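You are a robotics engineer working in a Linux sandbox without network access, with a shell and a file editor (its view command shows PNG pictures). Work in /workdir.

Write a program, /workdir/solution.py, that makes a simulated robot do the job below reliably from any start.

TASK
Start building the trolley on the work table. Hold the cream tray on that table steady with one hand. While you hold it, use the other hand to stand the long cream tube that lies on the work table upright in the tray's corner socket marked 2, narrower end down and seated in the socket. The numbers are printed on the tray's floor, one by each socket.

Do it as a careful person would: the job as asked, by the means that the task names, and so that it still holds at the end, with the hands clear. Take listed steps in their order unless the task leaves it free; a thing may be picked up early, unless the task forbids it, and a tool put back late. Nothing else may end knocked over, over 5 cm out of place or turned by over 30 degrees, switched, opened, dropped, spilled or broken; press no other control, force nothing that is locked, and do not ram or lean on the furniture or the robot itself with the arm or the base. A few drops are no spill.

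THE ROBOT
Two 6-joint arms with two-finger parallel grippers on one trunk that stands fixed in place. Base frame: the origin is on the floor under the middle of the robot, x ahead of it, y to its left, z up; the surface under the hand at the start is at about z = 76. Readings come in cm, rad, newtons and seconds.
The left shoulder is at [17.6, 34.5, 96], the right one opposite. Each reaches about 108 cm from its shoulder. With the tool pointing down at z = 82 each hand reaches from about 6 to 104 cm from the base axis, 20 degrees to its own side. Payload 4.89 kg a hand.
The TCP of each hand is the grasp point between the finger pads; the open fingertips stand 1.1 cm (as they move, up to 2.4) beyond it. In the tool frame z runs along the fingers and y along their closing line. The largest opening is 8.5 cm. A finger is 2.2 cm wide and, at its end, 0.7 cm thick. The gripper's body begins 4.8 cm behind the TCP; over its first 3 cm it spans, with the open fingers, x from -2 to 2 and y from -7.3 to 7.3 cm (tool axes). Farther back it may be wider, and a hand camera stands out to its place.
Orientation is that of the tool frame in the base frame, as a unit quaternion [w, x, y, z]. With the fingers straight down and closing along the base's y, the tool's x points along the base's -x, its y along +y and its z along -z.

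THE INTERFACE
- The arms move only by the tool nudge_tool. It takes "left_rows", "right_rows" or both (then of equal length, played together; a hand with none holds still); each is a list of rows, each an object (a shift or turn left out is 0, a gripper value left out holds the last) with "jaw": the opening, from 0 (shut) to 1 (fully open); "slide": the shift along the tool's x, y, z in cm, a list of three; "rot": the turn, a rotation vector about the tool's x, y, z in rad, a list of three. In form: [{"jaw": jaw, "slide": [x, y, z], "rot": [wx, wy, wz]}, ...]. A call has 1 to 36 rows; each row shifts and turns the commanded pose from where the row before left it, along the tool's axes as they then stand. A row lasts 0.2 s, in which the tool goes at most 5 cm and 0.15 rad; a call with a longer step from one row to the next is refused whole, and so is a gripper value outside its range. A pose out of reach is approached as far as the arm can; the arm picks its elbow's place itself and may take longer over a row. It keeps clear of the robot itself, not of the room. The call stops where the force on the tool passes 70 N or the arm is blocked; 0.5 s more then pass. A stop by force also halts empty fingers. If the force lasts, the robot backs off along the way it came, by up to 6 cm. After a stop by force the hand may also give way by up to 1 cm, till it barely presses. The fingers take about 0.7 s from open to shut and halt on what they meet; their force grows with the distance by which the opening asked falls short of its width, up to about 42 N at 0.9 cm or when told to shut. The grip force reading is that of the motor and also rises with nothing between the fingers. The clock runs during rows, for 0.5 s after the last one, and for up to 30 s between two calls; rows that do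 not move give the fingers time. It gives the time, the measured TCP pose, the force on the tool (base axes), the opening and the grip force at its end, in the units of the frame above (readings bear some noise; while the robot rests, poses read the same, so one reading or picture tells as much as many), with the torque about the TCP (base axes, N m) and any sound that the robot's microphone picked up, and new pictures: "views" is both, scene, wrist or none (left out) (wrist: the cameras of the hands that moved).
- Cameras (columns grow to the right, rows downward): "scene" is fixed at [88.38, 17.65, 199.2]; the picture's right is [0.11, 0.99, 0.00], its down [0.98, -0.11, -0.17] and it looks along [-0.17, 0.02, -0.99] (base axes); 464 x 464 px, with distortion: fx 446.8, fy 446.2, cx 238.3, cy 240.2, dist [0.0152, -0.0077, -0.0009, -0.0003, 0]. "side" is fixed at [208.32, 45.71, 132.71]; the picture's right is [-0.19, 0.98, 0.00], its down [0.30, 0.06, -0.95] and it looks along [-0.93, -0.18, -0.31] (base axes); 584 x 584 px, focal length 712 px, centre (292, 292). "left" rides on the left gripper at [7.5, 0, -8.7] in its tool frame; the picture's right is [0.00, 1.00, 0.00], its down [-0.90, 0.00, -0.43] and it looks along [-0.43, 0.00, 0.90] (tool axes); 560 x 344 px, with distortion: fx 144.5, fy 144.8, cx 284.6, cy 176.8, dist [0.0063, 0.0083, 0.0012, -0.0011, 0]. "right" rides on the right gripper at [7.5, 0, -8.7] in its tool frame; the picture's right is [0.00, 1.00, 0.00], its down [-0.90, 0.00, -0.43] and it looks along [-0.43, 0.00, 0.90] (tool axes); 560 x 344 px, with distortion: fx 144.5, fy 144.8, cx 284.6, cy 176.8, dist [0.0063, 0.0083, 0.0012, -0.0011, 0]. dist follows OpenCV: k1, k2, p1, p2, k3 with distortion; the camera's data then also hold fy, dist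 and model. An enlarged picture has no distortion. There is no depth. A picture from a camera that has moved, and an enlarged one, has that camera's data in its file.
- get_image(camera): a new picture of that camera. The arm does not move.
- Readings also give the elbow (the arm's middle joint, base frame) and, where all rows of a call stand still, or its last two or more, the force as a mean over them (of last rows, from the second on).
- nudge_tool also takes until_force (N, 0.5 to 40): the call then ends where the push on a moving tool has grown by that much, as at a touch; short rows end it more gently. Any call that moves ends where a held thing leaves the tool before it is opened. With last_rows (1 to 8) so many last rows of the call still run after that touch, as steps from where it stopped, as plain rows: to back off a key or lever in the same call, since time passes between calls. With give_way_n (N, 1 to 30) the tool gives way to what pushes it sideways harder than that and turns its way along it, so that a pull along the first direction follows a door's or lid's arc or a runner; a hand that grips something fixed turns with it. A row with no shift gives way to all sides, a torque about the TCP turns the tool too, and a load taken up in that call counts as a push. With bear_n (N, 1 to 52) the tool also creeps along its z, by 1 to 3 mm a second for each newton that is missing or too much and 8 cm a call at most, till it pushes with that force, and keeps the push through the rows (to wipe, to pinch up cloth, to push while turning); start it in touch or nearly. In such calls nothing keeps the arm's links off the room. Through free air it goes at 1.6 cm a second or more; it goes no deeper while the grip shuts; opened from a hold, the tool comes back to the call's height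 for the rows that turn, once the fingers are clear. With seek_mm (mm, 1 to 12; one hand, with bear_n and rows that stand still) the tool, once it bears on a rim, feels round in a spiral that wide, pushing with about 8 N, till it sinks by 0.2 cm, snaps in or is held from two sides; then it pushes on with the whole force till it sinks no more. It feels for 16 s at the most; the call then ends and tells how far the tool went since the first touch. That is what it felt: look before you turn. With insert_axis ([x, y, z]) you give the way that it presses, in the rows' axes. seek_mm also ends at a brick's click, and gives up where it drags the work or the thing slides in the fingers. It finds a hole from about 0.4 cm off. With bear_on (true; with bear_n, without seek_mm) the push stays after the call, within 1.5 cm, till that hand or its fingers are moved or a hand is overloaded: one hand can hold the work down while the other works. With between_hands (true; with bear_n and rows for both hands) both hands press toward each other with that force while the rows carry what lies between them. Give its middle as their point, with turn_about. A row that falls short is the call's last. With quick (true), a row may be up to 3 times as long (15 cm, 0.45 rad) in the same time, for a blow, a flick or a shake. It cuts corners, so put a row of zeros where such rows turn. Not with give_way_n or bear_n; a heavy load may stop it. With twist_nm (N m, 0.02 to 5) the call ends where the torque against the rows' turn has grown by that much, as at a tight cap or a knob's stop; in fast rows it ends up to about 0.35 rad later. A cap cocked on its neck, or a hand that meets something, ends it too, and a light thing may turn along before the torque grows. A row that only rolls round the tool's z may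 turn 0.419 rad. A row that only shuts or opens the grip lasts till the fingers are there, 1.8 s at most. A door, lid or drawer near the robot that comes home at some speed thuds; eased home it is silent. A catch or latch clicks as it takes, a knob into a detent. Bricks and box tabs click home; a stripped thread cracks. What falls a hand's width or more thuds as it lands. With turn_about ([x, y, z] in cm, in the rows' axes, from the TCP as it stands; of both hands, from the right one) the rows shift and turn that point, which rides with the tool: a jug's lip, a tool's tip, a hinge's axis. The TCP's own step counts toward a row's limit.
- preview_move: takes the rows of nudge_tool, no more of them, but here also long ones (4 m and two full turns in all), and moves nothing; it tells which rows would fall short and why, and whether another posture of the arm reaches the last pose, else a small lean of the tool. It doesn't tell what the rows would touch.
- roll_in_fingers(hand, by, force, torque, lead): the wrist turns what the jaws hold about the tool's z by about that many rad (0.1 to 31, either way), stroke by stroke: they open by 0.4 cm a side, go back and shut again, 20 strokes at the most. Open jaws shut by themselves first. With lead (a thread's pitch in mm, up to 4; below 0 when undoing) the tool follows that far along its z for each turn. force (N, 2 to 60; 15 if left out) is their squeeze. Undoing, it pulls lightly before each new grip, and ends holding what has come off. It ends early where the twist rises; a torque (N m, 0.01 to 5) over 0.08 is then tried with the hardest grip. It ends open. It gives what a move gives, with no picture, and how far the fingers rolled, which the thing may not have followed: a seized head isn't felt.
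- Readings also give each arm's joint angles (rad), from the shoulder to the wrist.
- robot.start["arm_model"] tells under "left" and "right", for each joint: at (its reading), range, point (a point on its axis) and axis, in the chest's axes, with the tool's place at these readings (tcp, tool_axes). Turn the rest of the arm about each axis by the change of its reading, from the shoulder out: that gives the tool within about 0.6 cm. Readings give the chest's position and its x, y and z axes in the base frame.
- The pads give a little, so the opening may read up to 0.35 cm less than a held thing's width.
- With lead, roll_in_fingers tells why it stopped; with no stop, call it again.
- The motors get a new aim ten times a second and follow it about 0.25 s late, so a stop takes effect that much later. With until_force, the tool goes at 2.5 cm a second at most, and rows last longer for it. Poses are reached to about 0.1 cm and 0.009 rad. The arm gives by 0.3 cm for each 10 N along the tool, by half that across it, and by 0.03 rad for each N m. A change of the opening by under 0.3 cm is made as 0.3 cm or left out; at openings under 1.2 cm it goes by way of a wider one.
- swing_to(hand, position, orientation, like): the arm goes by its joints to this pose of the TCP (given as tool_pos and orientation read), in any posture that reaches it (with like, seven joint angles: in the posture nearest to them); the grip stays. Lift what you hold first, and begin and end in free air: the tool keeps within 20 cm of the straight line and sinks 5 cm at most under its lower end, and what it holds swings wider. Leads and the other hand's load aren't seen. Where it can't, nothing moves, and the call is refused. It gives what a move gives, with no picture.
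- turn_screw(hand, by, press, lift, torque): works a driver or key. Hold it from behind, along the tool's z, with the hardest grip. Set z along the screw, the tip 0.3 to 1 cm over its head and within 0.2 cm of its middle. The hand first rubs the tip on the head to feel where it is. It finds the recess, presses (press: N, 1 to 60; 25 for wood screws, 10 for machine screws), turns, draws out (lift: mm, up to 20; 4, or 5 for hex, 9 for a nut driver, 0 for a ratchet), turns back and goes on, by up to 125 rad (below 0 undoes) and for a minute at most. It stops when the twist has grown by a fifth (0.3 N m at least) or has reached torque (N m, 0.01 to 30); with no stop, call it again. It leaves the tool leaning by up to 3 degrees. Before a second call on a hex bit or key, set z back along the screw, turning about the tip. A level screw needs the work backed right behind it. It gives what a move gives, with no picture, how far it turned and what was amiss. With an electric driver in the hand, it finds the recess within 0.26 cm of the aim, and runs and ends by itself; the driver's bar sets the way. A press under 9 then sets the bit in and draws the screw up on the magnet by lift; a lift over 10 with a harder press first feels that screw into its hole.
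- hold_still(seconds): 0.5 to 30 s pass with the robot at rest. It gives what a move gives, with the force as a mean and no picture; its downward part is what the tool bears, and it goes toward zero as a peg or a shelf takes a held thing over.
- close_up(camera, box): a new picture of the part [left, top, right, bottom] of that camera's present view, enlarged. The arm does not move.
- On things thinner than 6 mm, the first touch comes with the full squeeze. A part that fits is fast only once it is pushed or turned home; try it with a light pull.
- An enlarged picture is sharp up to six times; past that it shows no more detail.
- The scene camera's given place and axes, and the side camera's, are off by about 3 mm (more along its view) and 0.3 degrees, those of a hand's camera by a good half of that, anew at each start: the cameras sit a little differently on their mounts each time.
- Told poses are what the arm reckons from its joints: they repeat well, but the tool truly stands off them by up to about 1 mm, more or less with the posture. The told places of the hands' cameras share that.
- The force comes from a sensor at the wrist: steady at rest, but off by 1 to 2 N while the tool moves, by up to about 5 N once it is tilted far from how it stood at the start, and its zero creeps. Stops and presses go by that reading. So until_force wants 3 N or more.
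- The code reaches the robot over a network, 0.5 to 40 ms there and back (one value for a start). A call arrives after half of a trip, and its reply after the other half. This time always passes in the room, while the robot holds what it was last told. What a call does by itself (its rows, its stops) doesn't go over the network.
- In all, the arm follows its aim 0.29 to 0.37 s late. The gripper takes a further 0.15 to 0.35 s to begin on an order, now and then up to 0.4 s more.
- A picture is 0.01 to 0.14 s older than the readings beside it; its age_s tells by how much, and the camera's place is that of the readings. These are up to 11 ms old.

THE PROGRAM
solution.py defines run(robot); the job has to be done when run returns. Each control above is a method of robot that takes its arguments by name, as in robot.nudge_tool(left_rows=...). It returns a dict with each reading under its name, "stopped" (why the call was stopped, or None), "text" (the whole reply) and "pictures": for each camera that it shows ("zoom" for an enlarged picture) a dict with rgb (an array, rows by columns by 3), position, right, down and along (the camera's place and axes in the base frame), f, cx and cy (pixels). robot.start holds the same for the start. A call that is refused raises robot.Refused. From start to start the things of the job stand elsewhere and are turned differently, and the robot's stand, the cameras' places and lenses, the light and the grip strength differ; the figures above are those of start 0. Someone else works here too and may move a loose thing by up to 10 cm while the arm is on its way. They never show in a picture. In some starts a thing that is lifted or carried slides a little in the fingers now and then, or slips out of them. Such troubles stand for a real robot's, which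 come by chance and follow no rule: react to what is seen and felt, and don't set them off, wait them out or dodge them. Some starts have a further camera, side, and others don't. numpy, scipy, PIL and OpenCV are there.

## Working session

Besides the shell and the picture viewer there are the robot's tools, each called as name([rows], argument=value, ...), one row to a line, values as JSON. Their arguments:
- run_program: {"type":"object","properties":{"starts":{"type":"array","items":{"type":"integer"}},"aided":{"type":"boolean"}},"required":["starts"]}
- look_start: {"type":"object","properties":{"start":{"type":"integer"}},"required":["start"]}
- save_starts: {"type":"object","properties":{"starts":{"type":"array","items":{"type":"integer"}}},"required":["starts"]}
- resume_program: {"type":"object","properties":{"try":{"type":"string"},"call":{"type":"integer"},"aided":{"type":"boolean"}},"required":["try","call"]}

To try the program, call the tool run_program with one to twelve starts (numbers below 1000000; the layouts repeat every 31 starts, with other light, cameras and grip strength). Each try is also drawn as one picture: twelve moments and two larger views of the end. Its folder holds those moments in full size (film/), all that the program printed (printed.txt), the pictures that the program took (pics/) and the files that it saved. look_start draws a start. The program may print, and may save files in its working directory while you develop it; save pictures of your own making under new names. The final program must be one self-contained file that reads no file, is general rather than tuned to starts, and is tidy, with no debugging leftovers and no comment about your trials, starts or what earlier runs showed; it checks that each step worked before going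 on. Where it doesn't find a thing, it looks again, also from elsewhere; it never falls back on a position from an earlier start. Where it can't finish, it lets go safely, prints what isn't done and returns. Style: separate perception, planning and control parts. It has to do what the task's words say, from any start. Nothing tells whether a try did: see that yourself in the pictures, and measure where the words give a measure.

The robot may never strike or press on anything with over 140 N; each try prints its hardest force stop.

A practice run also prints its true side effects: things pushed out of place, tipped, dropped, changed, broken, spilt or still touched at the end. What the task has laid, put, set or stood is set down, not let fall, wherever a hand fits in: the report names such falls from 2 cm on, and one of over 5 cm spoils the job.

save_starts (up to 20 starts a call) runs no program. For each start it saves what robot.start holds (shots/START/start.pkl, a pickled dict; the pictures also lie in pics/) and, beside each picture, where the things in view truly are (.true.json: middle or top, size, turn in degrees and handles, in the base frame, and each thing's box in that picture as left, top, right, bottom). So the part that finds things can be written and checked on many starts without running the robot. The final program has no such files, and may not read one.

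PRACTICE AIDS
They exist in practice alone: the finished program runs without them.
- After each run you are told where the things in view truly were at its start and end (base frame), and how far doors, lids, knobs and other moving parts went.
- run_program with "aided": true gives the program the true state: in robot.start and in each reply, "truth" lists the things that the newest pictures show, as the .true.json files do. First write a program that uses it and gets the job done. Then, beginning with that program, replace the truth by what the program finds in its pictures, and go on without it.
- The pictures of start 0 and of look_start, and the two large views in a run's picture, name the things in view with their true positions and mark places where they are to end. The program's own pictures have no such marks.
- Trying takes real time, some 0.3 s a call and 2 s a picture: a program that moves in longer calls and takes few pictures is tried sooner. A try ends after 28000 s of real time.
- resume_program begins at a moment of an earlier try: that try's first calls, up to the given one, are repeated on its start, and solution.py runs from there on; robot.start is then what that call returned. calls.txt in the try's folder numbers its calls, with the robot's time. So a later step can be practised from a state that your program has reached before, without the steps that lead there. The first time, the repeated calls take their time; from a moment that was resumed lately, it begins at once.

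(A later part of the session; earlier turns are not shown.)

```bash
cd /workdir/dev; cat parts/00_head.py parts/10_geometry.py
```

```text
"""Stand the trolley's tube in socket 2 of its tray while the other hand holds the tray.

The file has five parts: geometry, perception, planning, control and the job itself.
Lengths are in cm, angles in rad, forces in N, and places in the robot's base frame.
"""
import contextlib
import itertools
from dataclasses import dataclass, replace

import cv2
import numpy as np
from scipy import ndimage
from scipy.optimize import least_squares
from scipy.spatial.transform import Rotation

HANDS = ("left", "right")
UP = np.array([0.0, 0.0, 1.0])
WANTED_SOCKET = 2

TABLE_Z = 76.0
TUBE_LENGTH = 34.0
TUBE_RADIUS = 1.765
SPIGOT_LENGTH = 2.0
SPIGOT_RADIUS = 1.565
SOCKET_GRID = (16.5, 25.0)      # half distances between the sockets
MOUTH_RADIUS = 1.72
CHAMFER = 0.12
FLOOR_Z = TABLE_Z + 1.1         # the tray's floor
RIM_Z = TABLE_Z + 4.5
WALL_MIDDLE = 0.7               # how far a wall's middle stands outside the socket grid
WALL_OUTSIDE = 1.57             # and its outer face
FULL_OPENING = 8.5


class Trouble(Exception):
    """A step did not work; the message says what was seen or felt."""


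class DeadEnd(Trouble):
    """There is nothing to try as things lie."""


# ======================================================================================
# Geometry
# ======================================================================================

def unit(vector):
    return vector / np.linalg.norm(vector)


def level(angle):
    """The horizontal unit vector with this azimuth."""
    return np.array([np.cos(angle), np.sin(angle), 0.0])


def azimuth(vector):
    return float(np.arctan2(vector[1], vector[0]))


def level_distance(a, b):
    """How far apart two places are, seen from above."""
    return float(np.hypot(*(a - b)[:2]))


def angle_between(a, b):
    return float(np.arccos(np.clip(unit(a) @ unit(b), -1.0, 1.0)))


def on_sight_line(eye, points, height):
    """Where the lines from an eye through points reach a height."""
    return eye + (points - eye) * (height - eye[2]) / (points[..., 2:] - eye[2])


def turn_matrix(rotation_vector):
    return Rotation.from_rotvec(rotation_vector).as_matrix()


def turn_onto(a, b):
    """The least rotation that takes the direction a to the direction b."""
    axis = np.cross(a, b)
    size = np.linalg.norm(axis)
    return np.eye(3) if size < 1e-9 else turn_matrix(axis / size * angle_between(a, b))


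def segment_distances(a0, a1, b0, b1):
    """The distance of every segment a0-a1 from every segment b0-b1."""
    u, v = (a1 - a0)[:, None], (b1 - b0)[None]
    w = a0[:, None] - b0[None]
    uu, vv, uv = (u * u).sum(-1) + 1e-9, (v * v).sum(-1) + 1e-9, (u * v).sum(-1)
    uw, vw = (u * w).sum(-1), (v * w).sum(-1)
    s = np.clip((uv * vw - vv * uw) / (uu * vv - uv * uv + 1e-9), 0, 1)
    t = np.clip((uv * s + vw) / vv, 0, 1)
    s = np.clip((uv * t - uw) / uu, 0, 1)
    return np.linalg.norm(w + s[..., None] * u - t[..., None] * v, axis=-1)


def capsule_gap(first, second):
    """The least gap between two sets of capsules, each a row of end, end, radius."""
    distances = segment_distances(first[:, :3], first[:, 3:6], second[:, :3], second[:, 3:6])
    return float((distances - first[:, 6, None] - second[None, :, 6]).min())


def capsule(a, b, radius):
    return np.concatenate([a, b, [radius]])


@dataclass(frozen=True, eq=False)
class Pose:
    """A place and a rotation matrix whose columns are the tool's axes."""
    place: np.ndarray
    axes: np.ndarray

    def __matmul__(self, other):
        return Pose(self.place + self.axes @ other.place, self.axes @ other.axes)

    def inverse(self):
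        return Pose(-self.axes.T @ self.place, self.axes.T)

    def shifted(self, shift):
        return Pose(self.place + shift, self.axes)

    def turned(self, turn, about):
        return Pose(about + turn @ (self.place - about), turn @ self.axes)

    def step_to(self, other):
        """The shift and the rotation vector, both in this pose's axes, that lead to other."""
        return (self.axes.T @ (other.place - self.place),
                Rotation.from_matrix(self.axes.T @ other.axes).as_rotvec())

    def line_to(self, other, stride):
        """Poses along the straight line to other, no more than stride apart."""
        shift, turn = self.step_to(other)
        count = int(max(np.linalg.norm(shift) / stride, np.linalg.norm(turn) / 0.08)) + 1
        return [Pose(self.place + self.axes @ shift * k, self.axes @ turn_matrix(turn * k))
                for k in np.arange(1, count + 1) / count]

    def sweep_to(self, other, arch, long_way):
        """Poses on an arch to other that turn about the vertical and tilt no more than needed."""
        turn = other.axes @ self.axes.T
        yaw = np.arctan2(turn[1, 0] - turn[0, 1], turn[0, 0] + turn[1, 1])
        tilt = Rotation.from_matrix(turn_matrix(-yaw * UP) @ turn).as_rotvec()
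        yaw -= long_way * np.copysign(2 * np.pi, yaw)
        return [Pose(self.place + k * (other.place - self.place) + arch * np.sin(np.pi * k) * UP,
                     turn_matrix(k * yaw * UP) @ turn_matrix(k * tilt) @ self.axes)
                for k in np.linspace(0, 1, 25)]


@dataclass(frozen=True, eq=False)
class Tube:
    """The middle of the tube's narrow end, and the direction in which that end points."""
    tip: np.ndarray
    heading: np.ndarray

    def at(self, distance):
        """The point on the axis at this distance from the tip."""
        return self.tip - distance * self.heading

    @property
    def middle(self):
        return self.at(TUBE_LENGTH / 2)

    def points(self, first=0.0, last=TUBE_LENGTH):
        """Points along the axis between two distances from the tip."""
        return self.at(np.linspace(first, last, 18)[:, None])

    def flipped(self):
        return Tube(self.at(TUBE_LENGTH), -self.heading)

    def seen_from(self, pose):
        return Tube(pose.axes.T @ (self.tip - pose.place), pose.axes.T @ self.heading)

    def carried_by(self, pose):
        return Tube(pose.place + pose.axes @ self.tip, pose.axes @ self.heading)

    def distance_to(self, other):
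        """How far the end that differs most lies from the other tube's."""
        return max(np.linalg.norm(self.at(d) - other.at(d)) for d in (0, TUBE_LENGTH))

    def body(self):
        return capsule(self.at(1.0), self.at(TUBE_LENGTH - 1.0), TUBE_RADIUS)[None]


def lying_tube(middle, angle):
    heading = level(angle)
    centre = np.array([middle[0], middle[1], TABLE_Z + TUBE_RADIUS])
    return Tube(centre + heading * TUBE_LENGTH / 2, heading)


@dataclass(frozen=True, eq=False)
class Tray:
    """The tray's middle at rim height, its turn, and which corner is the wanted socket."""
    middle: np.ndarray
    yaw: float
    wanted: int = 0

    CORNER_SIGNS = np.array([[1, -1], [1, 1], [-1, 1], [-1, -1]])

    @property
    def axes(self):
        return np.column_stack([level(self.yaw), level(self.yaw + np.pi / 2), UP])

    def outward(self, local):
        """Base-frame places of points given in the tray's own axes, from the rim down."""
        return self.middle + np.asarray(local, float) @ self.axes.T

    @property
    def corners(self):
        return self.outward(np.c_[self.CORNER_SIGNS * SOCKET_GRID, np.zeros(4)])

    @property
    def socket(self):
        return self.corners[self.wanted]

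    def moved(self, shift, turn=0.0):
        return replace(self, middle=self.middle + [shift[0], shift[1], 0.0], yaw=self.yaw + turn)

    def distance_to(self, other):
        return float(np.linalg.norm(self.corners - other.corners, axis=1).max())

    def distance_outside(self, points):
        """How far points lie outside the tray's outline, seen from above; negative inside."""
        excess = np.abs(((points - self.middle) @ self.axes)[..., :2]) - SOCKET_GRID
        outside = np.linalg.norm(np.maximum(excess, 0), axis=-1)
        return outside + np.minimum(excess.max(-1), 0) - WALL_OUTSIDE

    def resting(self, tube):
        """The tube as it rests on the table, in the tray or across its walls."""
        heading = level(azimuth(tube.heading))
        stations = np.linspace(-TUBE_LENGTH / 2, TUBE_LENGTH / 2, 69)
        outside = self.distance_outside(tube.middle + stations[:, None] * heading)
        support = np.select([outside > 0, outside > -WALL_OUTSIDE], [TABLE_Z, RIM_Z - 0.2], FLOOR_Z)
        slopes = np.linspace(-0.3, 0.3, 121)
        heights = (support - slopes[:, None] * stations).max(1) + TUBE_RADIUS
        best = np.argmin(heights + 0.01 * abs(slopes))
        heading = unit(heading + slopes[best] * UP)
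        return Tube(np.r_[tube.middle[:2], heights[best]] + heading * TUBE_LENGTH / 2, heading)

    def walls(self):
        """The four walls and the sockets' bosses as capsules that reach up to the rim."""
        ends = self.outward(np.c_[self.CORNER_SIGNS * np.add(SOCKET_GRID, 0.4), [-1.7] * 4])
        return np.array([capsule(ends[k - 1], ends[k], 1.7) for k in range(4)]
                        + [capsule(boss, boss, 2.7) for boss in self.corners - 2 * UP])
```

```bash
cd /workdir/dev; cat parts/20_perception.py
```

```text
# ======================================================================================
# Perception
# ======================================================================================

CHART_CELL = 0.5
CHART_X, CHART_Y = np.arange(0, 150, CHART_CELL), np.arange(-100, 120, CHART_CELL)
FINGER_SLOPE = 0.09     # a hand camera sees its own gripper from this far down its picture
CLEAR_EDGE = 0.15       # a relative step in brightness or colour that is an edge beyond doubt
FAINT_EDGE = 0.035
CRISP = 0.15            # the mean miss, in pixels, of an outline on sharp edges
OPEN_GAP = 0.5          # a band this much darker than its sides is a gap
OPEN_BORE = 0.18        # a disc this much darker than its rim is an opening
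FIXED = (0, 1)          # the reach and step of an unknown that isn't searched for


@dataclass(frozen=True, eq=False)
class Lens:
    """Where a camera stands, and how it maps places to pixels."""
    pose: Pose
    focal: np.ndarray
    centre: np.ndarray
    distortion: np.ndarray
    size: np.ndarray
    on_hand: bool

    @staticmethod
    def of(picture, camera):
        axes = np.column_stack([picture[name] for name in ("right", "down", "along")])
        return Lens(Pose(np.array(picture["position"]), axes),
                    np.array([picture["f"], picture.get("fy", picture["f"])]),
                    np.array([picture["cx"], picture["cy"]]) - 0.5,
                    np.array(picture.get("dist", np.zeros(5))),
                    np.array(picture["rgb"].shape[1::-1]), camera in HANDS)

    def project(self, points):
        """The pixels of points, and whether each one is in view."""
        local = (points - self.pose.place) @ self.pose.axes
        depth = np.maximum(local[..., 2], 1e-3)
        x, y = local[..., 0] / depth, local[..., 1] / depth
        r2 = x * x + y * y
        seen = (r2 < 5.0) & (local[..., 2] > 1.0) & (y < (FINGER_SLOPE if self.on_hand else np.inf))
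        if self.distortion.any():
            k1, k2, p1, p2, k3 = self.distortion
            r2 = np.minimum(r2, 5.0)
            gain = 1 + r2 * (k1 + r2 * (k2 + r2 * k3))
            x, y = (x * gain + 2 * p1 * x * y + p2 * (r2 + 2 * x * x),
                    y * gain + 2 * p2 * x * y + p1 * (r2 + 2 * y * y))
        pixels = np.stack([x, y], -1) * self.focal + self.centre
        seen &= ((pixels > 2) & (pixels < self.size - 3)).all(-1)
        return np.clip(pixels, -1e4, 1e4), seen

    def box(self, points, margin):
        """The part of the picture that holds the points in view and a margin, or None."""
        pixels, seen = self.project(points)
        if not seen.any():
            return None
        depths = ((points[seen] - self.pose.place) @ self.pose.axes)[:, 2:]
        pad = margin * self.focal / depths
        low = np.maximum((pixels[seen] - pad).min(0), 0)
        high = np.minimum((pixels[seen] + pad).max(0), self.size - 1)
        return [int(value) for value in (*low, *np.ceil(high))]


class View:
    """A picture as brightness and warmth (red less blue), with its lens."""

    def __init__(self, picture, camera):
        self.camera, self.lens = camera, Lens.of(picture, camera)
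        rgb = picture["rgb"].astype(np.float32)
        self.channels = np.dstack([rgb.mean(2) + 8, rgb[..., 0] - rgb[..., 2]])

    @property
    def eye(self):
        return self.lens.pose.place

    def sample(self, pixels):
        """The channels at a two-dimensional array of pixels."""
        return cv2.remap(self.channels, pixels.astype(np.float32), None, cv2.INTER_LINEAR,
                         borderMode=cv2.BORDER_REPLICATE)

    def lightness_at(self, points):
        """The logarithm of the brightness at a two-dimensional array of places."""
        return np.log(self.sample(self.lens.project(points)[0])[..., 0])

    def gradients(self, blur):
        """Both channels' sharp slopes along both picture axes, relative to the brightness."""
        blurred = [cv2.GaussianBlur(self.channels, (0, 0), size) for size in (blur, 3 * blur)]
        narrow, wide = (np.stack(np.gradient(image, axis=(1, 0)), -1) for image in blurred)
        sharpness = 1 - (np.linalg.norm(wide, axis=(2, 3), keepdims=True)
                         / (np.linalg.norm(narrow, axis=(2, 3), keepdims=True) + 1e-6))
        return narrow * np.maximum(sharpness, 0) * 4 * blur / blurred[1][..., :1, None]


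# ---- Outlines: the edges that a thing shows to an eye, for any values of its unknowns -----

def circle(centre, radius, first, second, angles):
    """Points and tangents of circles in the plane of first and second."""
    cosine, sine = np.cos(angles)[..., None], np.sin(angles)[..., None]
    first, second = first[..., None, :], second[..., None, :]
    return (centre[..., None, :] + radius * (cosine * first + sine * second),
            cosine * second - sine * first)


def joined(parts):
    """One array of points and one of tangents from several pairs of them."""
    pairs = [np.broadcast_arrays(*part) for part in parts]
    return tuple(np.concatenate(arrays, -2) for arrays in zip(*pairs))


class TubeOutline:
    """A tube near a guess. Unknowns: shifts along it, sideways and deep; turns in the last two."""

    BODY = np.linspace(SPIGOT_LENGTH + 0.3, TUBE_LENGTH - SPIGOT_LENGTH, 44)
    SPIGOT = np.linspace(0.25, SPIGOT_LENGTH - 0.6, 6)
    SIDES = ((BODY, TUBE_RADIUS), (SPIGOT, SPIGOT_RADIUS), (TUBE_LENGTH - SPIGOT, TUBE_RADIUS))
    ARC = np.linspace(-1.0, 1.0, 11)
    PARTS = np.repeat(["body", "spigot", "collar", "tip", "butt"],
                      [2 * len(stations) for stations, _ in SIDES] + 2 * [len(ARC)])

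    def __init__(self, guess, deep, pivot=TUBE_LENGTH / 2):
        self.guess, self.pivot = guess, pivot
        sideways = unit(np.cross(deep, guess.heading))
        self.frame = np.array([guess.heading, sideways, np.cross(guess.heading, sideways)])

    def thing(self, values):
        heading = self.guess.heading + values[..., 3:] @ self.frame[1:]
        heading = heading / np.linalg.norm(heading, axis=-1, keepdims=True)
        pivot = self.guess.at(self.pivot) + values[..., :3] @ self.frame
        return Tube(pivot + self.pivot * heading, heading)

    def edges(self, values, eye):
        tube = self.thing(values)
        beyond = ((eye - tube.tip) * tube.heading).sum(-1, keepdims=True)
        near = eye - tube.tip - beyond * tube.heading
        distance = np.linalg.norm(near, axis=-1, keepdims=True) + 1e-6
        near = near / distance
        side = np.cross(tube.heading, near)
        parts = []
        for stations, radius in self.SIDES:
            graze = np.minimum(radius / distance, 0.99)
            for sign in (1, -1):
                start = tube.tip + radius * (graze * near + sign * np.sqrt(1 - graze ** 2) * side)
                parts.append((start[..., None, :] - stations[:, None] * tube.heading[..., None, :],
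                              tube.heading[..., None, :]))
        for end, radius, face_seen in ((tube.tip, SPIGOT_RADIUS, beyond > 0),
                                       (tube.at(TUBE_LENGTH), TUBE_RADIUS, beyond < -TUBE_LENGTH)):
            parts.append(circle(end, radius, np.where(face_seen, -near, near), side, self.ARC))
        return joined(parts)


class TrayOutline:
    """A tray near a guess. Unknowns: two shifts and a turn."""

    RING = np.linspace(0, 2 * np.pi, 20, endpoint=False)
    WALL = np.linspace(-0.82, 0.82, 32)
    PARTS = np.repeat(["ring", "wall"], [4 * len(RING), 4 * len(WALL)])

    def __init__(self, guess):
        self.guess = guess

    def thing(self, values):
        return self.guess.moved(values[:2], values[2])

    def edges(self, values, eye):
        middle = self.guess.middle + values[..., :2] @ np.eye(3)[:2]
        yaw = self.guess.yaw + values[..., 2]
        x = np.stack([np.cos(yaw), np.sin(yaw), 0 * yaw], -1)
        y = np.cross(UP, x)
        parts = [circle(middle + a * x + b * y, MOUTH_RADIUS, x, y, self.RING)
                 for a, b in Tray.CORNER_SIGNS * SOCKET_GRID]
        for out, along, (reach, span) in ((x, y, SOCKET_GRID), (-x, y, SOCKET_GRID),
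                                          (y, x, SOCKET_GRID[::-1]), (-y, x, SOCKET_GRID[::-1])):
            face = middle + (reach + WALL_OUTSIDE) * out
            face_seen = ((eye - face) * out).sum(-1, keepdims=True) > 0
            face = face - np.where(face_seen, RIM_Z - TABLE_Z - 0.3, 0.7) * UP
            parts.append((face[..., None, :] + span * self.WALL[:, None] * along[..., None, :],
                          along[..., None, :]))
        return joined(parts)


class MouthOutline:
    """A socket's chamfered mouth near a guess. Unknowns: shifts across and along the sight line."""

    RING = np.linspace(0, 2 * np.pi, 60, endpoint=False)
    FAR_SIDE = np.linspace(-1.5, 1.5, 30)
    PARTS = np.repeat(["ring", "bore"], [len(RING), len(FAR_SIDE)])

    def __init__(self, guess, eye):
        self.guess = guess
        self.away = level(azimuth(guess - eye))
        self.sideways = np.cross(UP, self.away)
        self.frame = np.array([self.away, self.sideways, unit(guess - eye)])

    def thing(self, values):
        return self.guess + values @ self.frame

    def edges(self, values, eye):
        centre = self.thing(values)
        return joined([circle(centre, MOUTH_RADIUS, self.away, self.sideways, self.RING),
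                       circle(centre - CHAMFER * UP, MOUTH_RADIUS - CHAMFER, self.away,
                              self.sideways, self.FAR_SIDE)])


# ---- Fitting outlines to the edges in pictures --------------------------------------------

@dataclass(frozen=True, eq=False)
class Fit:
    """A fitted thing, which points of its outline were in view, and how far each missed an edge."""
    thing: object
    parts: np.ndarray
    seen: np.ndarray
    misses: np.ndarray

    def _misses(self, parts):
        """The misses of these parts' points in view; with no part named, of all."""
        return self.misses[self.seen & np.isin(self.parts, parts or self.parts)]

    def count(self, *parts):
        return int((self._misses(parts) < 1.2).sum())

    def share(self, *parts):
        return self.count(*parts) / max(1, len(self._misses(parts)))

    def error(self, *parts):
        """The mean miss in pixels, a point with no edge counting as two."""
        misses = np.minimum(self._misses(parts), 2.0)
        return float(misses.mean()) if len(misses) else 2.0


def edges_in(view, outline, values):
    """An outline's pixels, its normals there, and which of them are in view."""
    points, tangents = outline.edges(values, view.eye)
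    pixels, seen = view.lens.project(points)
    along = view.lens.project(points + 0.02 * tangents)[0] - pixels
    along /= np.linalg.norm(along, axis=-1, keepdims=True) + 1e-9
    return pixels, along[..., ::-1] * [1, -1], seen


def grid_of(*spans):
    """All combinations of values within +-reach, for pairs of reach and step."""
    values = [step * np.arange(-round(reach / step), round(reach / step) + 1)
              for reach, step in spans]
    return np.array(list(itertools.product(*values)))


def scan(view, outline, candidates, blur):
    """How well each candidate's outline lies on edges; a part counts by the root of its size."""
    gradients = view.gradients(blur)
    parts = [outline.PARTS == name for name in np.unique(outline.PARTS)]
    scores = []
    for some in np.array_split(candidates, len(candidates) // 2000 + 1):
        pixels, normals, seen = edges_in(view, outline, some)
        columns, rows = np.moveaxis(np.rint(pixels * seen[..., None]).astype(int), -1, 0)
        steps = np.linalg.norm((gradients[rows, columns] * normals[..., None, :]).sum(-1), axis=-1)
        steps = np.tanh(steps / CLEAR_EDGE) * seen
        scores.append(sum(np.sqrt(part.sum()) * steps[:, part].sum(1)
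                          / np.maximum(seen[:, part].sum(1), 0.3 * part.sum()) for part in parts))
    return np.concatenate(scores)


def nearest_edges(view, pixels, normals, reach):
    """For each pixel, how far along its normal the likeliest edge lies, and its height."""
    offsets = np.arange(-reach - 7, reach + 7.1, 0.5)
    line = pixels[:, None] + offsets[:, None] * normals[:, None]
    along = normals[:, None, ::-1] * [1, -1]
    profile = np.mean([view.sample(line + k * along) for k in (-2, -1, 0, 1, 2)], axis=0)
    slopes = [ndimage.gaussian_filter1d(profile, blur, axis=1, order=1) for blur in (2.0, 6.0)]
    narrow, wide = np.linalg.norm(slopes, axis=-1)
    steps = 8.5 * np.maximum(narrow - wide, 0) / profile[..., 0].mean(1, keepdims=True)
    peaks = ((steps >= np.roll(steps, 1, 1)) & (steps > np.roll(steps, -1, 1))
             & (steps > 0.3 * ndimage.maximum_filter1d(steps, 17, axis=1))
             & (abs(offsets) <= reach))
    best = np.argmax(peaks * steps * np.exp(-(offsets / reach) ** 2), axis=1)
    rows = np.arange(len(best))
    before, top, after = (steps[rows, best + k] for k in (-1, 0, 1))
    between = 0.25 * (before - after) / np.minimum(before - 2 * top + after, -1e-9)
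    return offsets[best] + np.clip(between, -0.25, 0.25), top * peaks[rows, best]


def refine(view, outline, start, spreads, reach=5.0, hidden=None):
    """Draws an outline onto the edges near it; spreads tell how well each unknown is known."""
    values = start = np.zeros(len(spreads)) + start
    for width in (reach, max(0.6 * reach, 2.0), 2.0, 2.0):
        pixels, normals, seen = edges_in(view, outline, values)
        if hidden:
            seen &= ~hidden(outline.edges(values, view.eye)[0], view.eye)
        offsets, steps = nearest_edges(view, pixels, normals, width)
        weights = seen * (steps > FAINT_EDGE) * np.sqrt(np.minimum(steps / CLEAR_EDGE, 1))

        def misses(trial):
            moved = view.lens.project(outline.edges(trial, view.eye)[0])[0]
            return ((moved - pixels) * normals).sum(1) - offsets

        def residuals(trial):
            miss = misses(trial) / (0.3 * width)
            pulls = weights * 0.3 * width * np.sign(miss) * np.sqrt(np.log1p(miss ** 2))
            return np.r_[pulls, (trial - start) / spreads]

        values = least_squares(residuals, values, x_scale=spreads, max_nfev=12).x
    return Fit(outline.thing(values), outline.PARTS, seen,
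               np.where(weights > 0, abs(misses(values)), np.inf))


def search(view, outline, spans, spreads, blur=2.0, hidden=None):
    """The best fit of an outline near its guess; spans give each unknown's reach and step."""
    candidates = grid_of(*spans)
    start = candidates[np.argmax(scan(view, outline, candidates, blur))]
    return refine(view, outline, start, spreads, 2.5 * blur, hidden)


# ---- The table as seen from above ---------------------------------------------------------

def box_kernel(length, width, angle, offset=0.0, reach=36.0):
    """The chart cells of a turned rectangle, set off sideways from the kernel's middle."""
    steps = np.arange(-reach, reach + 0.01, CHART_CELL)
    x, y = np.meshgrid(steps, steps, indexing="ij")
< truncated lines 317-377 >
... np.argwhere((best == ndimage.maximum_filter(best, 13)) & (best > 0.12))
        cells = sorted(map(tuple, peaks), key=lambda cell: -best[cell])[:5]
        return [lying_tube(self.places[cell], angles[cell]) for cell in cells]

    def room(self, tube):
        """For each cell, how far the table around it is bare, the tube not counting."""
        places = self.places.reshape(-1, 3)
        near = segment_distances(places, places, tube.tip[None], tube.at(TUBE_LENGTH)[None])
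        free = self.bare | (near.reshape(self.bare.shape) < TUBE_RADIUS + 2.0)
        blocked = ndimage.binary_opening(~free, np.ones((2, 2)))
        return Room(ndimage.distance_transform_edt(~blocked) * CHART_CELL)


@dataclass(frozen=True, eq=False)
class Room:
    """How much bare table there is around each place."""
    distances: np.ndarray

    def around(self, points):
        cells = np.rint((points[..., :2] - (CHART_X[0], CHART_Y[0])) / CHART_CELL).astype(int)
        cells = np.clip(cells, 0, np.array(self.distances.shape) - 1)
        return self.distances[cells[..., 0], cells[..., 1]]


# ---- The numbers by the sockets -----------------------------------------------------------

DIGIT_INSET = 3.35      # from the socket, along both walls
DIGIT_SCALE = 16        # pixels per cm
DIGIT_STROKES = {
    1: [(-.55, .5), (0, .78), (0, -.75), (-.55, -.75), (.55, -.75)],
    2: [(-.42, .42), (-.3, .68), (0, .76), (.33, .66), (.43, .4), (.3, .1), (-.3, -.42),
        (-.48, -.73), (.55, -.73)],
    3: [(-.42, .45), (-.27, .7), (0, .76), (.33, .66), (.42, .4), (.27, .12), (-.1, .03),
        (.3, -.08), (.46, -.38), (.33, -.68), (0, -.76), (-.3, -.7), (-.46, -.42)],
    4: [(.3, -.8), (.3, .78), (.2, .78), (-.55, -.38), (.62, -.38)]}


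def digit_template(digit):
    canvas = np.zeros((8 * 36, 8 * 28), np.uint8)
    line = np.array(DIGIT_STROKES[digit]) * [1, -1] * 8 * DIGIT_SCALE + [8 * 14, 8 * 18]
    cv2.polylines(canvas, [line.astype(np.int32)], False, 255, round(0.3 * 8 * DIGIT_SCALE))
    small = cv2.resize(canvas, (28, 36), interpolation=cv2.INTER_AREA).astype(np.float32)
    return cv2.GaussianBlur(small, (0, 0), 1.0)


def digit_scores(view, tray, corner):
    """How well each digit, upright and upside down, matches the floor by one socket."""
    steps = np.arange(-1.8, 1.8, 1 / DIGIT_SCALE)
    x, y = np.meshgrid(steps, -steps)
    middle = Tray.CORNER_SIGNS[corner] * np.subtract(SOCKET_GRID, DIGIT_INSET)
    pixels, seen = view.lens.project(
        tray.outward(np.dstack([x + middle[0], y + middle[1], np.full_like(x, FLOOR_Z - RIM_Z)])))
    if seen.mean() < 0.9:
        return np.zeros((2, len(DIGIT_STROKES)))
    patch = np.log(view.sample(pixels)[..., 0])
    ink = cv2.morphologyEx(patch, cv2.MORPH_BLACKHAT, np.ones((13, 13), np.uint8))
    return np.array([[cv2.matchTemplate(turned, digit_template(digit), cv2.TM_CCOEFF_NORMED).max()
                      for digit in DIGIT_STROKES] for turned in (ink, ink[::-1, ::-1].copy())])


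def wanted_corner(scores):
    """The corner whose number is the wanted one, from scores by corner, turn and digit; or None."""
    evidence = np.maximum(scores - 0.55, 0)
    totals = np.zeros(4)
    for turn, digits in itertools.product((0, 1), itertools.permutations(DIGIT_STROKES)):
        corner = digits.index(WANTED_SOCKET)
        total = sum(evidence[k, turn, digit - 1] for k, digit in enumerate(digits))
        totals[corner] = max(totals[corner], total)
    second, first = np.sort(totals)[-2:]
    return int(totals.argmax()) if first - second > 0.15 else None


# ---- Finding and measuring the things -----------------------------------------------------

def shows_sides(fit):
    return fit.count("body") >= 12 and fit.share("body") > 0.7


def shows_tube(fit, ends=("tip", "butt", "spigot")):
    """Whether a fit has the tube's sides and at least one of these parts at its ends."""
    return shows_sides(fit) and any(
        fit.count(end) >= 5 and fit.share(end) > (0.8 if end == "spigot" else 0.5) for end in ends)


def resting_in_sight(tray, seen, eye):
    """The tube that looks like the seen one from this eye, and rests on what lies under it."""
    tube = seen
    for _ in range(3):
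        resting = tray.resting(tube)
        tip, butt = (on_sight_line(eye, seen.at(end), resting.at(end)[2])
                     for end in (0, TUBE_LENGTH))
        tube = Tube((tip + butt + TUBE_LENGTH * unit(tip - butt)) / 2, unit(tip - butt))
    return tray.resting(tube)


def right_way_round(view, tube):
    """The tube or its reverse, whichever has its ends' widths as in the picture; or None."""
    fits = [refine(view, TubeOutline(guess, UP), 0, [1, 1, 1, 0.03, 0.005])
            for guess in (tube, tube.flipped())]
    errors = [fit.error("spigot", "collar") for fit in fits]
    better = fits[np.argmin(errors)]
    return better.thing if max(errors) > 1.5 * min(errors) + 0.1 and better.share() > 0.83 else None


def wall_shift(view, tray, place):
    """The shift that puts the wall nearest to a place where the cream colour ends; or None."""
    local = ((place - tray.middle) @ tray.axes)[:2]
    axis = np.argmax(abs(local) - SOCKET_GRID)
    outward = np.sign(local[axis]) * tray.axes[:, axis]
    offsets = np.linspace(-3.0, 3.0, 121)
    across = tray.middle + (SOCKET_GRID[axis] + WALL_OUTSIDE + offsets[:, None]) * outward
    along = np.linspace(-0.8, 0.8, 60)[:, None] * SOCKET_GRID[1 - axis] * tray.axes[:, 1 - axis]
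    pixels, seen = view.lens.project(across[:, None] + along)
    if seen.all(0).sum() < 8:
        return None
    brightness, warmth = np.moveaxis(view.sample(pixels[:, seen.all(0)]), -1, 0)
    profile = np.median(warmth / brightness, axis=1)
    edge = ndimage.gaussian_filter1d(profile, 2, order=1).argmin()
    is_clear = abs(offsets[edge]) < 2.3 and profile[edge - 8] - profile[edge + 8] > 0.13
    return offsets[edge] * outward if is_clear else None


def gap_darkness(view, mouth):
    """How dark the band between the tube's shoulder and the socket's rim is; faint once seated."""
    near = level(azimuth(view.eye - mouth))
    heights = np.arange(-1.5, 1.5, 0.025)[:, None]
    points = circle(mouth + heights * UP, TUBE_RADIUS, near, np.cross(UP, near),
                    np.linspace(-1.35, 1.35, 55))[0]
    unrolled = cv2.GaussianBlur(view.lightness_at(points), (0, 0), 1)
    dark = cv2.morphologyEx(unrolled, cv2.MORPH_BLACKHAT, np.ones((31, 1), np.uint8))
    return float(np.percentile(dark[20:-20].max(0), 90))


def bore_darkness(view, top):
    """How much darker than its rim, all round, a standing tube's bore near this place is."""
    centres = top + grid_of((2.0, 0.05), (2.0, 0.05), FIXED)
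    angles = np.linspace(0, 2 * np.pi, 24, endpoint=False)
    rim, bore = (view.lightness_at(circle(centres, radius, *np.eye(3)[:2], angles)[0])
                 for radius in (TUBE_RADIUS - 0.1, TUBE_RADIUS - 0.35))
    return float(np.percentile(rim - bore, 10, axis=1).max())


class Eyes:
    """Takes pictures, and finds and measures the things in them."""

    def __init__(self, robot, pose_of):
        self.robot, self.pose_of = robot, pose_of
        self.lenses = {camera: Lens.of(picture, camera)
                       for camera, picture in robot.start["pictures"].items()}
        self.mounts = {hand: pose_of(hand).inverse() @ self.lenses[hand].pose for hand in HANDS}

    def lens(self, camera):
        if camera in HANDS:
            return replace(self.lenses[camera], pose=self.pose_of(camera) @ self.mounts[camera])
        return self.lenses[camera]

    def look(self, camera):
        return View(self.robot.get_image(camera=camera)["pictures"][camera], camera)

    def close_up(self, camera, points, margin):
        """An enlarged view of those points that the camera sees, or else its whole view."""
        box = self.lens(camera).box(points, margin)
        if box is None:
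            return self.look(camera)
        return View(self.robot.close_up(camera=camera, box=box)["pictures"]["zoom"], camera)

    def find_tray(self, view, known):
        """The tray with its wanted corner, or None. An unmoved tray's numbers aren't read anew."""
        rough, agreement = Chart(view, RIM_Z - 1).rough_tray()
        if agreement < 0.35:
            return None
        camera = view.camera
        view = self.close_up(camera, np.vstack([rough.corners, rough.middle]), 4.0)
        fit = search(view, TrayOutline(rough), [(1.2, 0.2), (1.2, 0.2), (0.035, 0.007)],
                     [1, 1, 0.03])
        if fit.count("ring") < 20 or fit.share() < 0.45:
            return None
        tray = fit.thing
        for same in (tray, tray.moved((0, 0), np.pi)):
            if known and same.distance_to(known) < 3.0:
                return replace(same, wanted=known.wanted)
        scores = np.array([digit_scores(view, tray, corner) for corner in range(4)])
        for corner in range(4):
            if wanted_corner(scores) is None:
                near = self.close_up(camera, tray.corners[corner, None], 8.0)
                scores[corner] = digit_scores(near, tray, corner)
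        wanted = wanted_corner(scores)
        return None if wanted is None else replace(tray, wanted=wanted)

    def find_tube(self, view, tray):
        """The lying tube and the room on the table, or None."""
        chart = Chart(view, TABLE_Z + TUBE_RADIUS)
        for rough in chart.rough_tubes(tray):
            guess = resting_in_sight(tray, rough, view.eye)
            near = self.close_up(view.camera, guess.points(), 5.5)
            sides = search(near, TubeOutline(guess, UP),
                           [(3, 0.3), (1.8, 0.15), FIXED, (0.08, 0.01), FIXED],
                           [1, 1, 0.3, 0.03, 0.01])
            tilt = 0.25 * (tray.distance_outside(guess.points()).min() < 0)
            fit = search(near, TubeOutline(sides.thing, guess.middle - view.eye),
                         [(4.5, 0.15), (0.15, 0.15), FIXED, FIXED, (tilt, 0.025)],
                         [1, 1, 0.3, 0.03, 0.01])
            tube = right_way_round(near, fit.thing) if shows_tube(fit) else None
            if tube:
                return resting_in_sight(tray, tube, view.eye), chart.room(tube)
        return None

    def tube_under(self, hand, guess, tray, with_ends):
        """The lying tube as the hand's camera sees it near a guess, or None.

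        Unless an end is asked for, near, and well in view, only the sides are measured.
        """
        lens, beyond_ends = self.lens(hand), guess.at(np.array([[-3.0], [TUBE_LENGTH + 3.0]]))
        near = np.linalg.norm(beyond_ends - self.pose_of(hand).place, axis=1) < 23
        with_ends = with_ends and (lens.project(beyond_ends)[1] & near).any()
        fit = search(self.close_up(hand, guess.points(), 4.0), TubeOutline(guess, UP),
                     [(2 * with_ends, 0.15), (1.8, 0.15), (1, 0.5), (0.03, 0.015), FIXED],
                     [1 if with_ends else 0.05, 1, 0.7, 0.03, 0.03])
        ends_agree = shows_tube(fit) and (fit.error("spigot", "collar") < 1.0)
        if not (ends_agree if with_ends else shows_sides(fit)):
            return None
        resting = tray.resting(fit.thing)
        return resting if resting.distance_to(fit.thing) < 1.2 else fit.thing

    def tube_in(self, hand, guess):
        """The held tube in the tool's frame, wherever it has slid from a guess; or None."""
        pose = self.pose_of(hand)

        def gripped(tube):
            return TubeOutline(tube, pose.axes[:, 2], (tube.tip - pose.place) @ tube.heading)

        before = guess.carried_by(pose)
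        close = [(0.6, 0.1), (0.2, 0.1), (0.8, 0.2), FIXED, (0.08, 0.02)]
        far = [(7, 0.2), (0.2, 0.2), (1.6, 0.4), FIXED, (0.45, 0.045)]
        spreads = [2, 0.3, 1, 0.03, 0.2]
        view = self.close_up(hand, before.points(), 3.0)
        fit = search(view, gripped(before), close, spreads)
        if not shows_tube(fit) or fit.share() < 0.85:
            rough = search(self.look(hand), gripped(before), far, spreads, 1.3).thing
            new_view = self.close_up(hand, rough.points(), 3.0)
            new_fit = search(new_view, gripped(rough), close, spreads)
            if not shows_tube(fit) or new_fit.error() < fit.error():
                view, fit = new_view, new_fit
        ends = ["tip", "spigot"] if fit.share("body") > 0.85 else ["tip"]
        if not (view.lens.project(fit.thing.tip)[1] and shows_tube(fit, ends)):
            return None
        if fit.error("body", "spigot") > CRISP:
            # The glossy sides mirror a bright background, so the tube looks too thin and too far.
            # Where a swing about the grip explains the tip's place, that is believed instead.
            swings = [FIXED, (0.2, 0.1), FIXED, FIXED, (0.4, 0.004)]
            swung = search(view, gripped(before), swings, [0.01, 0.3, 0.01, 0.03, 0.2])
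            if swung.share("tip") > 0.7 and np.linalg.norm(swung.thing.tip - fit.thing.tip) < 1.4:
                fit = swung
        return fit.thing.seen_from(pose)

    def tray_under(self, hand, guess):
        """The tray, set right across the wall that the hand's camera sees under it; or None."""
        shift = wall_shift(self.look(hand), guess, self.pose_of(hand).place)
        return None if shift is None else guess.moved(shift)

    def mouth_and_tip(self, hand, socket, held):
        """The socket's mouth (or None), and whether the held tube's tip is where it should be."""
        tube = held.carried_by(self.pose_of(hand))
        view = self.close_up(hand, np.array([socket, tube.tip]), 3.0)

        def behind_tube(points, eye):
            sight = np.broadcast_to(eye, points.shape)
            ends = tube.at(TUBE_RADIUS - 0.2)[None], tube.at(TUBE_LENGTH)[None]
            return segment_distances(sight, points, *ends)[:, 0] < TUBE_RADIUS + 0.5

        mouth = search(view, MouthOutline(socket, view.eye), [(1.5, 0.05), (1.5, 0.05), (0.6, 0.3)],
                       [1, 1, 0.5], 1.5, behind_tube)
        tip = refine(view, TubeOutline(tube, tube.tip - view.eye, 0.0), 0,
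                     [0.03, 0.03, 0.003, 0.001, 0.001], 3.0)
        is_mouth = mouth.count("ring") >= 20 and mouth.share() > 0.6
        return mouth.thing if is_mouth else None, tip.share("tip") > 0.6

    def is_seated(self, hand, mouth):
        """Whether the hand's camera sees no gap between the tube's shoulder and the rim."""
        return gap_darkness(self.close_up(hand, mouth[None], 3.0), mouth) < OPEN_GAP

    def is_standing(self, tube):
        """Whether the fixed camera sees this upright tube, by its open end or by its sides."""
        view = self.close_up("scene", tube.points(), 4.0)
        if bore_darkness(view, tube.at(TUBE_LENGTH)) > OPEN_BORE:
            return True
        fit = search(view, TubeOutline(tube, level(azimuth(tube.tip - view.eye))),
                     [FIXED, (1.6, 0.1), (1.6, 0.1), FIXED, FIXED], [0.1, 1, 1, 0.01, 0.01])
        return fit.count("body") >= 20 and fit.share("body", "collar", "butt") > 0.7
```

```bash
cd /workdir/dev; sed -n 310,385p parts/20_perception.py; cat viz.py; cat dbg.py; cat exp9.py; cat ed.py build.py
```

```text
# ---- The table as seen from above ---------------------------------------------------------

def box_kernel(length, width, angle, offset=0.0, reach=36.0):
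    """The chart cells of a turned rectangle, set off sideways from the kernel's middle."""
    steps = np.arange(-reach, reach + 0.01, CHART_CELL)
    x, y = np.meshgrid(steps, steps, indexing="ij")
    along, across = x * np.cos(angle) + y * np.sin(angle), y * np.cos(angle) - x * np.sin(angle)
    inside = (np.clip((length / 2 - abs(along)) / CHART_CELL + 0.5, 0, 1)
              * np.clip((width / 2 - abs(across - offset)) / CHART_CELL + 0.5, 0, 1))
    return inside.astype(np.float32)


def mean_over(image, kernel):
    return cv2.filter2D(image.astype(np.float32), -1, kernel / kernel.sum(),
                        borderType=cv2.BORDER_CONSTANT)


class Chart:
    """A view laid out on a level plane, with colours taken relative to the table's."""

    def __init__(self, view, height):
        x, y = np.meshgrid(CHART_X, CHART_Y, indexing="ij")
        self.eye, self.places = view.eye, np.dstack([x, y, np.full_like(x, height)])
        pixels, self.seen = view.lens.project(self.places)
        self.seen &= np.linalg.norm(self.places - view.eye, axis=-1) < 2.6 * (view.eye[2] - height)
        brightness, warmth = np.moveaxis(view.sample(pixels), -1, 0)
        channels = np.dstack([np.log(brightness), warmth / brightness])
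        known = channels[self.seen] if self.seen.any() else channels[0]
        light = known[known[:, 0] >= np.percentile(known[:, 0], 70) - 0.5]
        grey = np.percentile(light[:, 1], 35)
        table = np.median(light[abs(light[:, 1] - grey) < 0.06], axis=0)
        self.lightness, self.warmth = np.moveaxis(channels - table, -1, 0)
        self.cream = (np.clip((self.warmth - 0.07) / 0.08, 0, 1) * (self.warmth < 0.5)
                      * (self.lightness > -0.45) * self.seen)
        self.bare = (abs(self.warmth) < 0.1) & (abs(self.lightness) < 0.55) & self.seen

    def rough_tray(self):
        """The tray's likeliest place and turn, and the share of its outline that agrees."""
        length, width = 2 * (np.add(SOCKET_GRID, WALL_OUTSIDE))
        other = self.bare & (self.cream < 0.2)
        best = (-np.inf, None)
        for yaw in np.radians(np.arange(0, 180, 2.5)):
            whole = box_kernel(length, width, yaw)
            border = whole - box_kernel(length - 8, width - 8, yaw)
            around = box_kernel(length + 11, width + 11, yaw, reach=42) - box_kernel(
                length + 3, width + 3, yaw, reach=42)
            score = mean_over(self.cream - other, border) - mean_over(self.cream, around)
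            cell = np.unravel_index(score.argmax(), score.shape)
            if score[cell] > best[0]:
                best = (score[cell], Tray(np.r_[self.places[cell][:2], RIM_Z], yaw))
        return best[1], best[0]

    def rough_tubes(self, tray):
        """The likeliest places of a lying tube, best first; either end may be the tip."""
        on_rim = on_sight_line(self.eye, self.places, RIM_Z)
        off_walls = abs(tray.distance_outside(on_rim) + WALL_OUTSIDE / 2) > 1.2
        tone = np.minimum(self.lightness, 0.9) + 1.5 * self.warmth
        best, angles = np.full(tone.shape, -np.inf), np.zeros(tone.shape)
        for angle in np.radians(np.arange(0, 180, 3)):
            core = mean_over(tone, box_kernel(3, 2.0, angle, reach=4))
            flanks = [mean_over(tone, box_kernel(3, 0.8, angle, k, reach=4)) for k in (-2.5, 2.5)]
            ridge = np.clip((core - np.maximum(*flanks)) / 0.12, -0.3, 1) * self.cream * off_walls
            score = (mean_over(ridge, box_kernel(TUBE_LENGTH, 1, angle, reach=22))
                     - 0.5 * mean_over(ridge, box_kernel(TUBE_LENGTH + 8, 1, angle, reach=22)))
            angles[score > best] = angle
            best = np.maximum(best, score)
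        peaks = np.argwhere((best == ndimage.maximum_filter(best, 13)) & (best > 0.12))
        cells = sorted(map(tuple, peaks), key=lambda cell: -best[cell])[:5]
        return [lying_tube(self.places[cell], angles[cell]) for cell in cells]

    def room(self, tube):
        """For each cell, how far the table around it is bare, the tube not counting."""
        places = self.places.reshape(-1, 3)
        near = segment_distances(places, places, tube.tip[None], tube.at(TUBE_LENGTH)[None])
        free = self.bare | (near.reshape(self.bare.shape) < TUBE_RADIUS + 2.0)
from t_plan import *
def draw(rgb,view,outline,fit=None,k=2,values=None):
    im=cv2.resize(rgb,None,fx=k,fy=k,interpolation=cv2.INTER_CUBIC)
    n={TubeOutline:5}.get(type(outline),3)
    px,nr,seen=edges_in(view,outline,np.zeros(n) if values is None else values)
    for i,p in enumerate(px):
        if not seen[i]: continue
        c=(255,255,0) if fit is None else (0,255,0) if fit.misses[i]<1.2 else (255,0,0) if fit.seen[i] else (0,0,255)
        cv2.circle(im,tuple(np.rint(((p+.5)*k-.5)*16).astype(int)),20,c,-1,cv2.LINE_AA,4)
    return im
def tool(r,h):
    w,x,y,z=r[h+'_orientation']; return Pose(np.array(r[h+'_tool_pos']),Rotation.from_quat([x,y,z,w]).as_matrix())

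def pic(path):
    d=json.load(open(path+'.json')); d={k:np.array(v) if isinstance(v,list) else v for k,v in d.items()}; d['rgb']=cv2.imread(path+'.png')[...,::-1].copy(); return d
def pics(run): return [f[:-4] for f in sorted(glob.glob(f'/workdir/runs/{run}/pics/*.png'))]
def fs(x): return ' '.join(f'{p}={x.count(p)}/{(x.seen&(x.parts==p)).sum()}:{x.error(p):.2f}' for p in dict.fromkeys(x.parts))
def _dbg():
    import functools,time,builtins
    log=open('log.txt','w')
    def print(*a): builtins.print(*a,file=log,flush=True)
    def both(*a):
        print(*a)
        if not str(a[0]).startswith(('Trouble','The tube stands')): builtins.print(' '.join(map(str,a))[:110])
    globals()['print']=both
    def f(x):
        if isinstance(x,Tube): return f'Tube({np.round(x.tip,2)},{np.round(x.heading,3)})'
        if isinstance(x,Tray): return f'Tray({np.round(x.middle[:2],2)},{np.degrees(x.yaw):.1f},s={np.round(x.socket[:2],2)})'
        if isinstance(x,Pose): return f'Pose({np.round(x.place,2)},z={np.round(x.axes[:,2],2)})'
        if isinstance(x,Grip): return f'Grip({x.from_tip},{np.degrees(x.lean):.0f},{x.camera_to},{x.jaws})'
        if isinstance(x,Roles): return f'Roles({x.stander},{np.degrees(x.facing):.0f},{x.cost:.2f})'
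        if isinstance(x,Fit): return f'Fit({f(x.thing)} '+' '.join(f'{p}={x.count(p)}/{(x.seen&(x.parts==p)).sum()}:{x.error(p):.2f}' for p in dict.fromkeys(x.parts))+')'
        if isinstance(x,np.ndarray): return str(np.round(x,2)) if x.size<7 else 'arr'
        if isinstance(x,(tuple,list)): return '('+', '.join(map(f,x[:5]))+')'
        if isinstance(x,float): return f'{x:.2f}'
        return str(x) if x is None or isinstance(x,(str,int,bool,np.bool_)) else type(x).__name__
    depth=[0]; pics=[0]
    def wrap(c,n,before=True):
        g=getattr(c,n) if c else globals()[n]
        @functools.wraps(g)
        def w(*a,**k):
            pad='  '*depth[0]
            if before: print(f'{pad}{n} '+' '.join(map(f,a[1:])))
            depth[0]+=1
            try: r=g(*a,**k)
            finally: depth[0]-=1
            if r is not None or not before: print(f'{pad}{n} -> {f(r)}')
            return r
        if c: setattr(c,n,w)
        else: globals()[n]=w
    for n in 'roll lower learn_from_rim is_caught withdraw survey measure_held take lay put_back hold_tray find_mouth enter press_home stand is_done nudge_free'.split():
        if hasattr(Job,n): wrap(Job,n)
    for n in 'find_tray find_tube tube_under tube_in tray_under mouth_and_tip is_standing is_seated'.split():
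        if hasattr(Eyes,n): wrap(Eyes,n,False)
    wrap(None,'refine',False); wrap(None,'gap_darkness',False)
    g=Driver._nudge
    def nudge(self,**k):
        r=g(self,**k); R=self.readings
        for h in HANDS:
            if h+'_rows' in k: print('  '*depth[0]+f"| t={R['t']} {h} n={len(k[h+'_rows'])} {R[h+'_tool_pos']} F={R[h+'_wrist_force']} w={R[h+'_grip_width']} g={R[h+'_gripper_force']} {(r or '')[:40]}",*[l for l in R['text'].split('\n') if 'sound' in l or 'hear' in l])
        return r
    Driver._nudge=nudge
    v=View.__init__
    def vi(self,p,c):
        v(self,p,c); pics[0]+=1; print('  '*depth[0]+f'# pic {pics[0]} {c} f={p["f"]:.0f}')
    View.__init__=vi
_dbg()
def _stage():
    st={'n':0}
    g=Job.hold_tray
    def hold_tray(self,roles):
        if st['n']==0:
            st['n']=1; print('STAGE put back'); raise Trouble('staged')
        return g(self,roles)
    Job.hold_tray=hold_tray
    s=Planner.standing_grip; w=Job.work
    def standing_grip(self,hand,tube,tray):
        return None if st['n']==1 else s(self,hand,tube,tray)
    def work(self):
        try: w(self)
        finally:
            if st['n']==1 and not self.carrier: st['n']=2
    Planner.standing_grip=standing_grip; Job.work=work
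_stage()
def sub(f,a,b):
    s=open(f).read(); assert s.count(a)==1,(f,a,s.count(a)); open(f,'w').write(s.replace(a,b))
def between(f,a,b,new):
    s=open(f).read(); i=s.index(a); j=s.index(b,i) if b else len(s); open(f,'w').write(s[:i]+new+s[j:])
H,G,P,L,C,J=('/workdir/dev/parts/'+n+'.py' for n in '00_head 10_geometry 20_perception 30_planning 40_control 50_job'.split())
import sys,glob
def source(skip=(),extra=''):
    return ''.join(open(f).read() for f in sorted(glob.glob('/workdir/dev/parts/*.py')) if not any(k in f for k in skip))+extra
def module(skip=()):
    import types
    src=source(skip); open('/workdir/dev/_built.py','w').write(src)
    import importlib,_built; importlib.reload(_built); return _built
if __name__=='__main__':
    extra=''.join('\n\n'+open(f).read() for f in sys.argv[1:])
    open('/workdir/solution.py','w').write(source(extra=extra))
```

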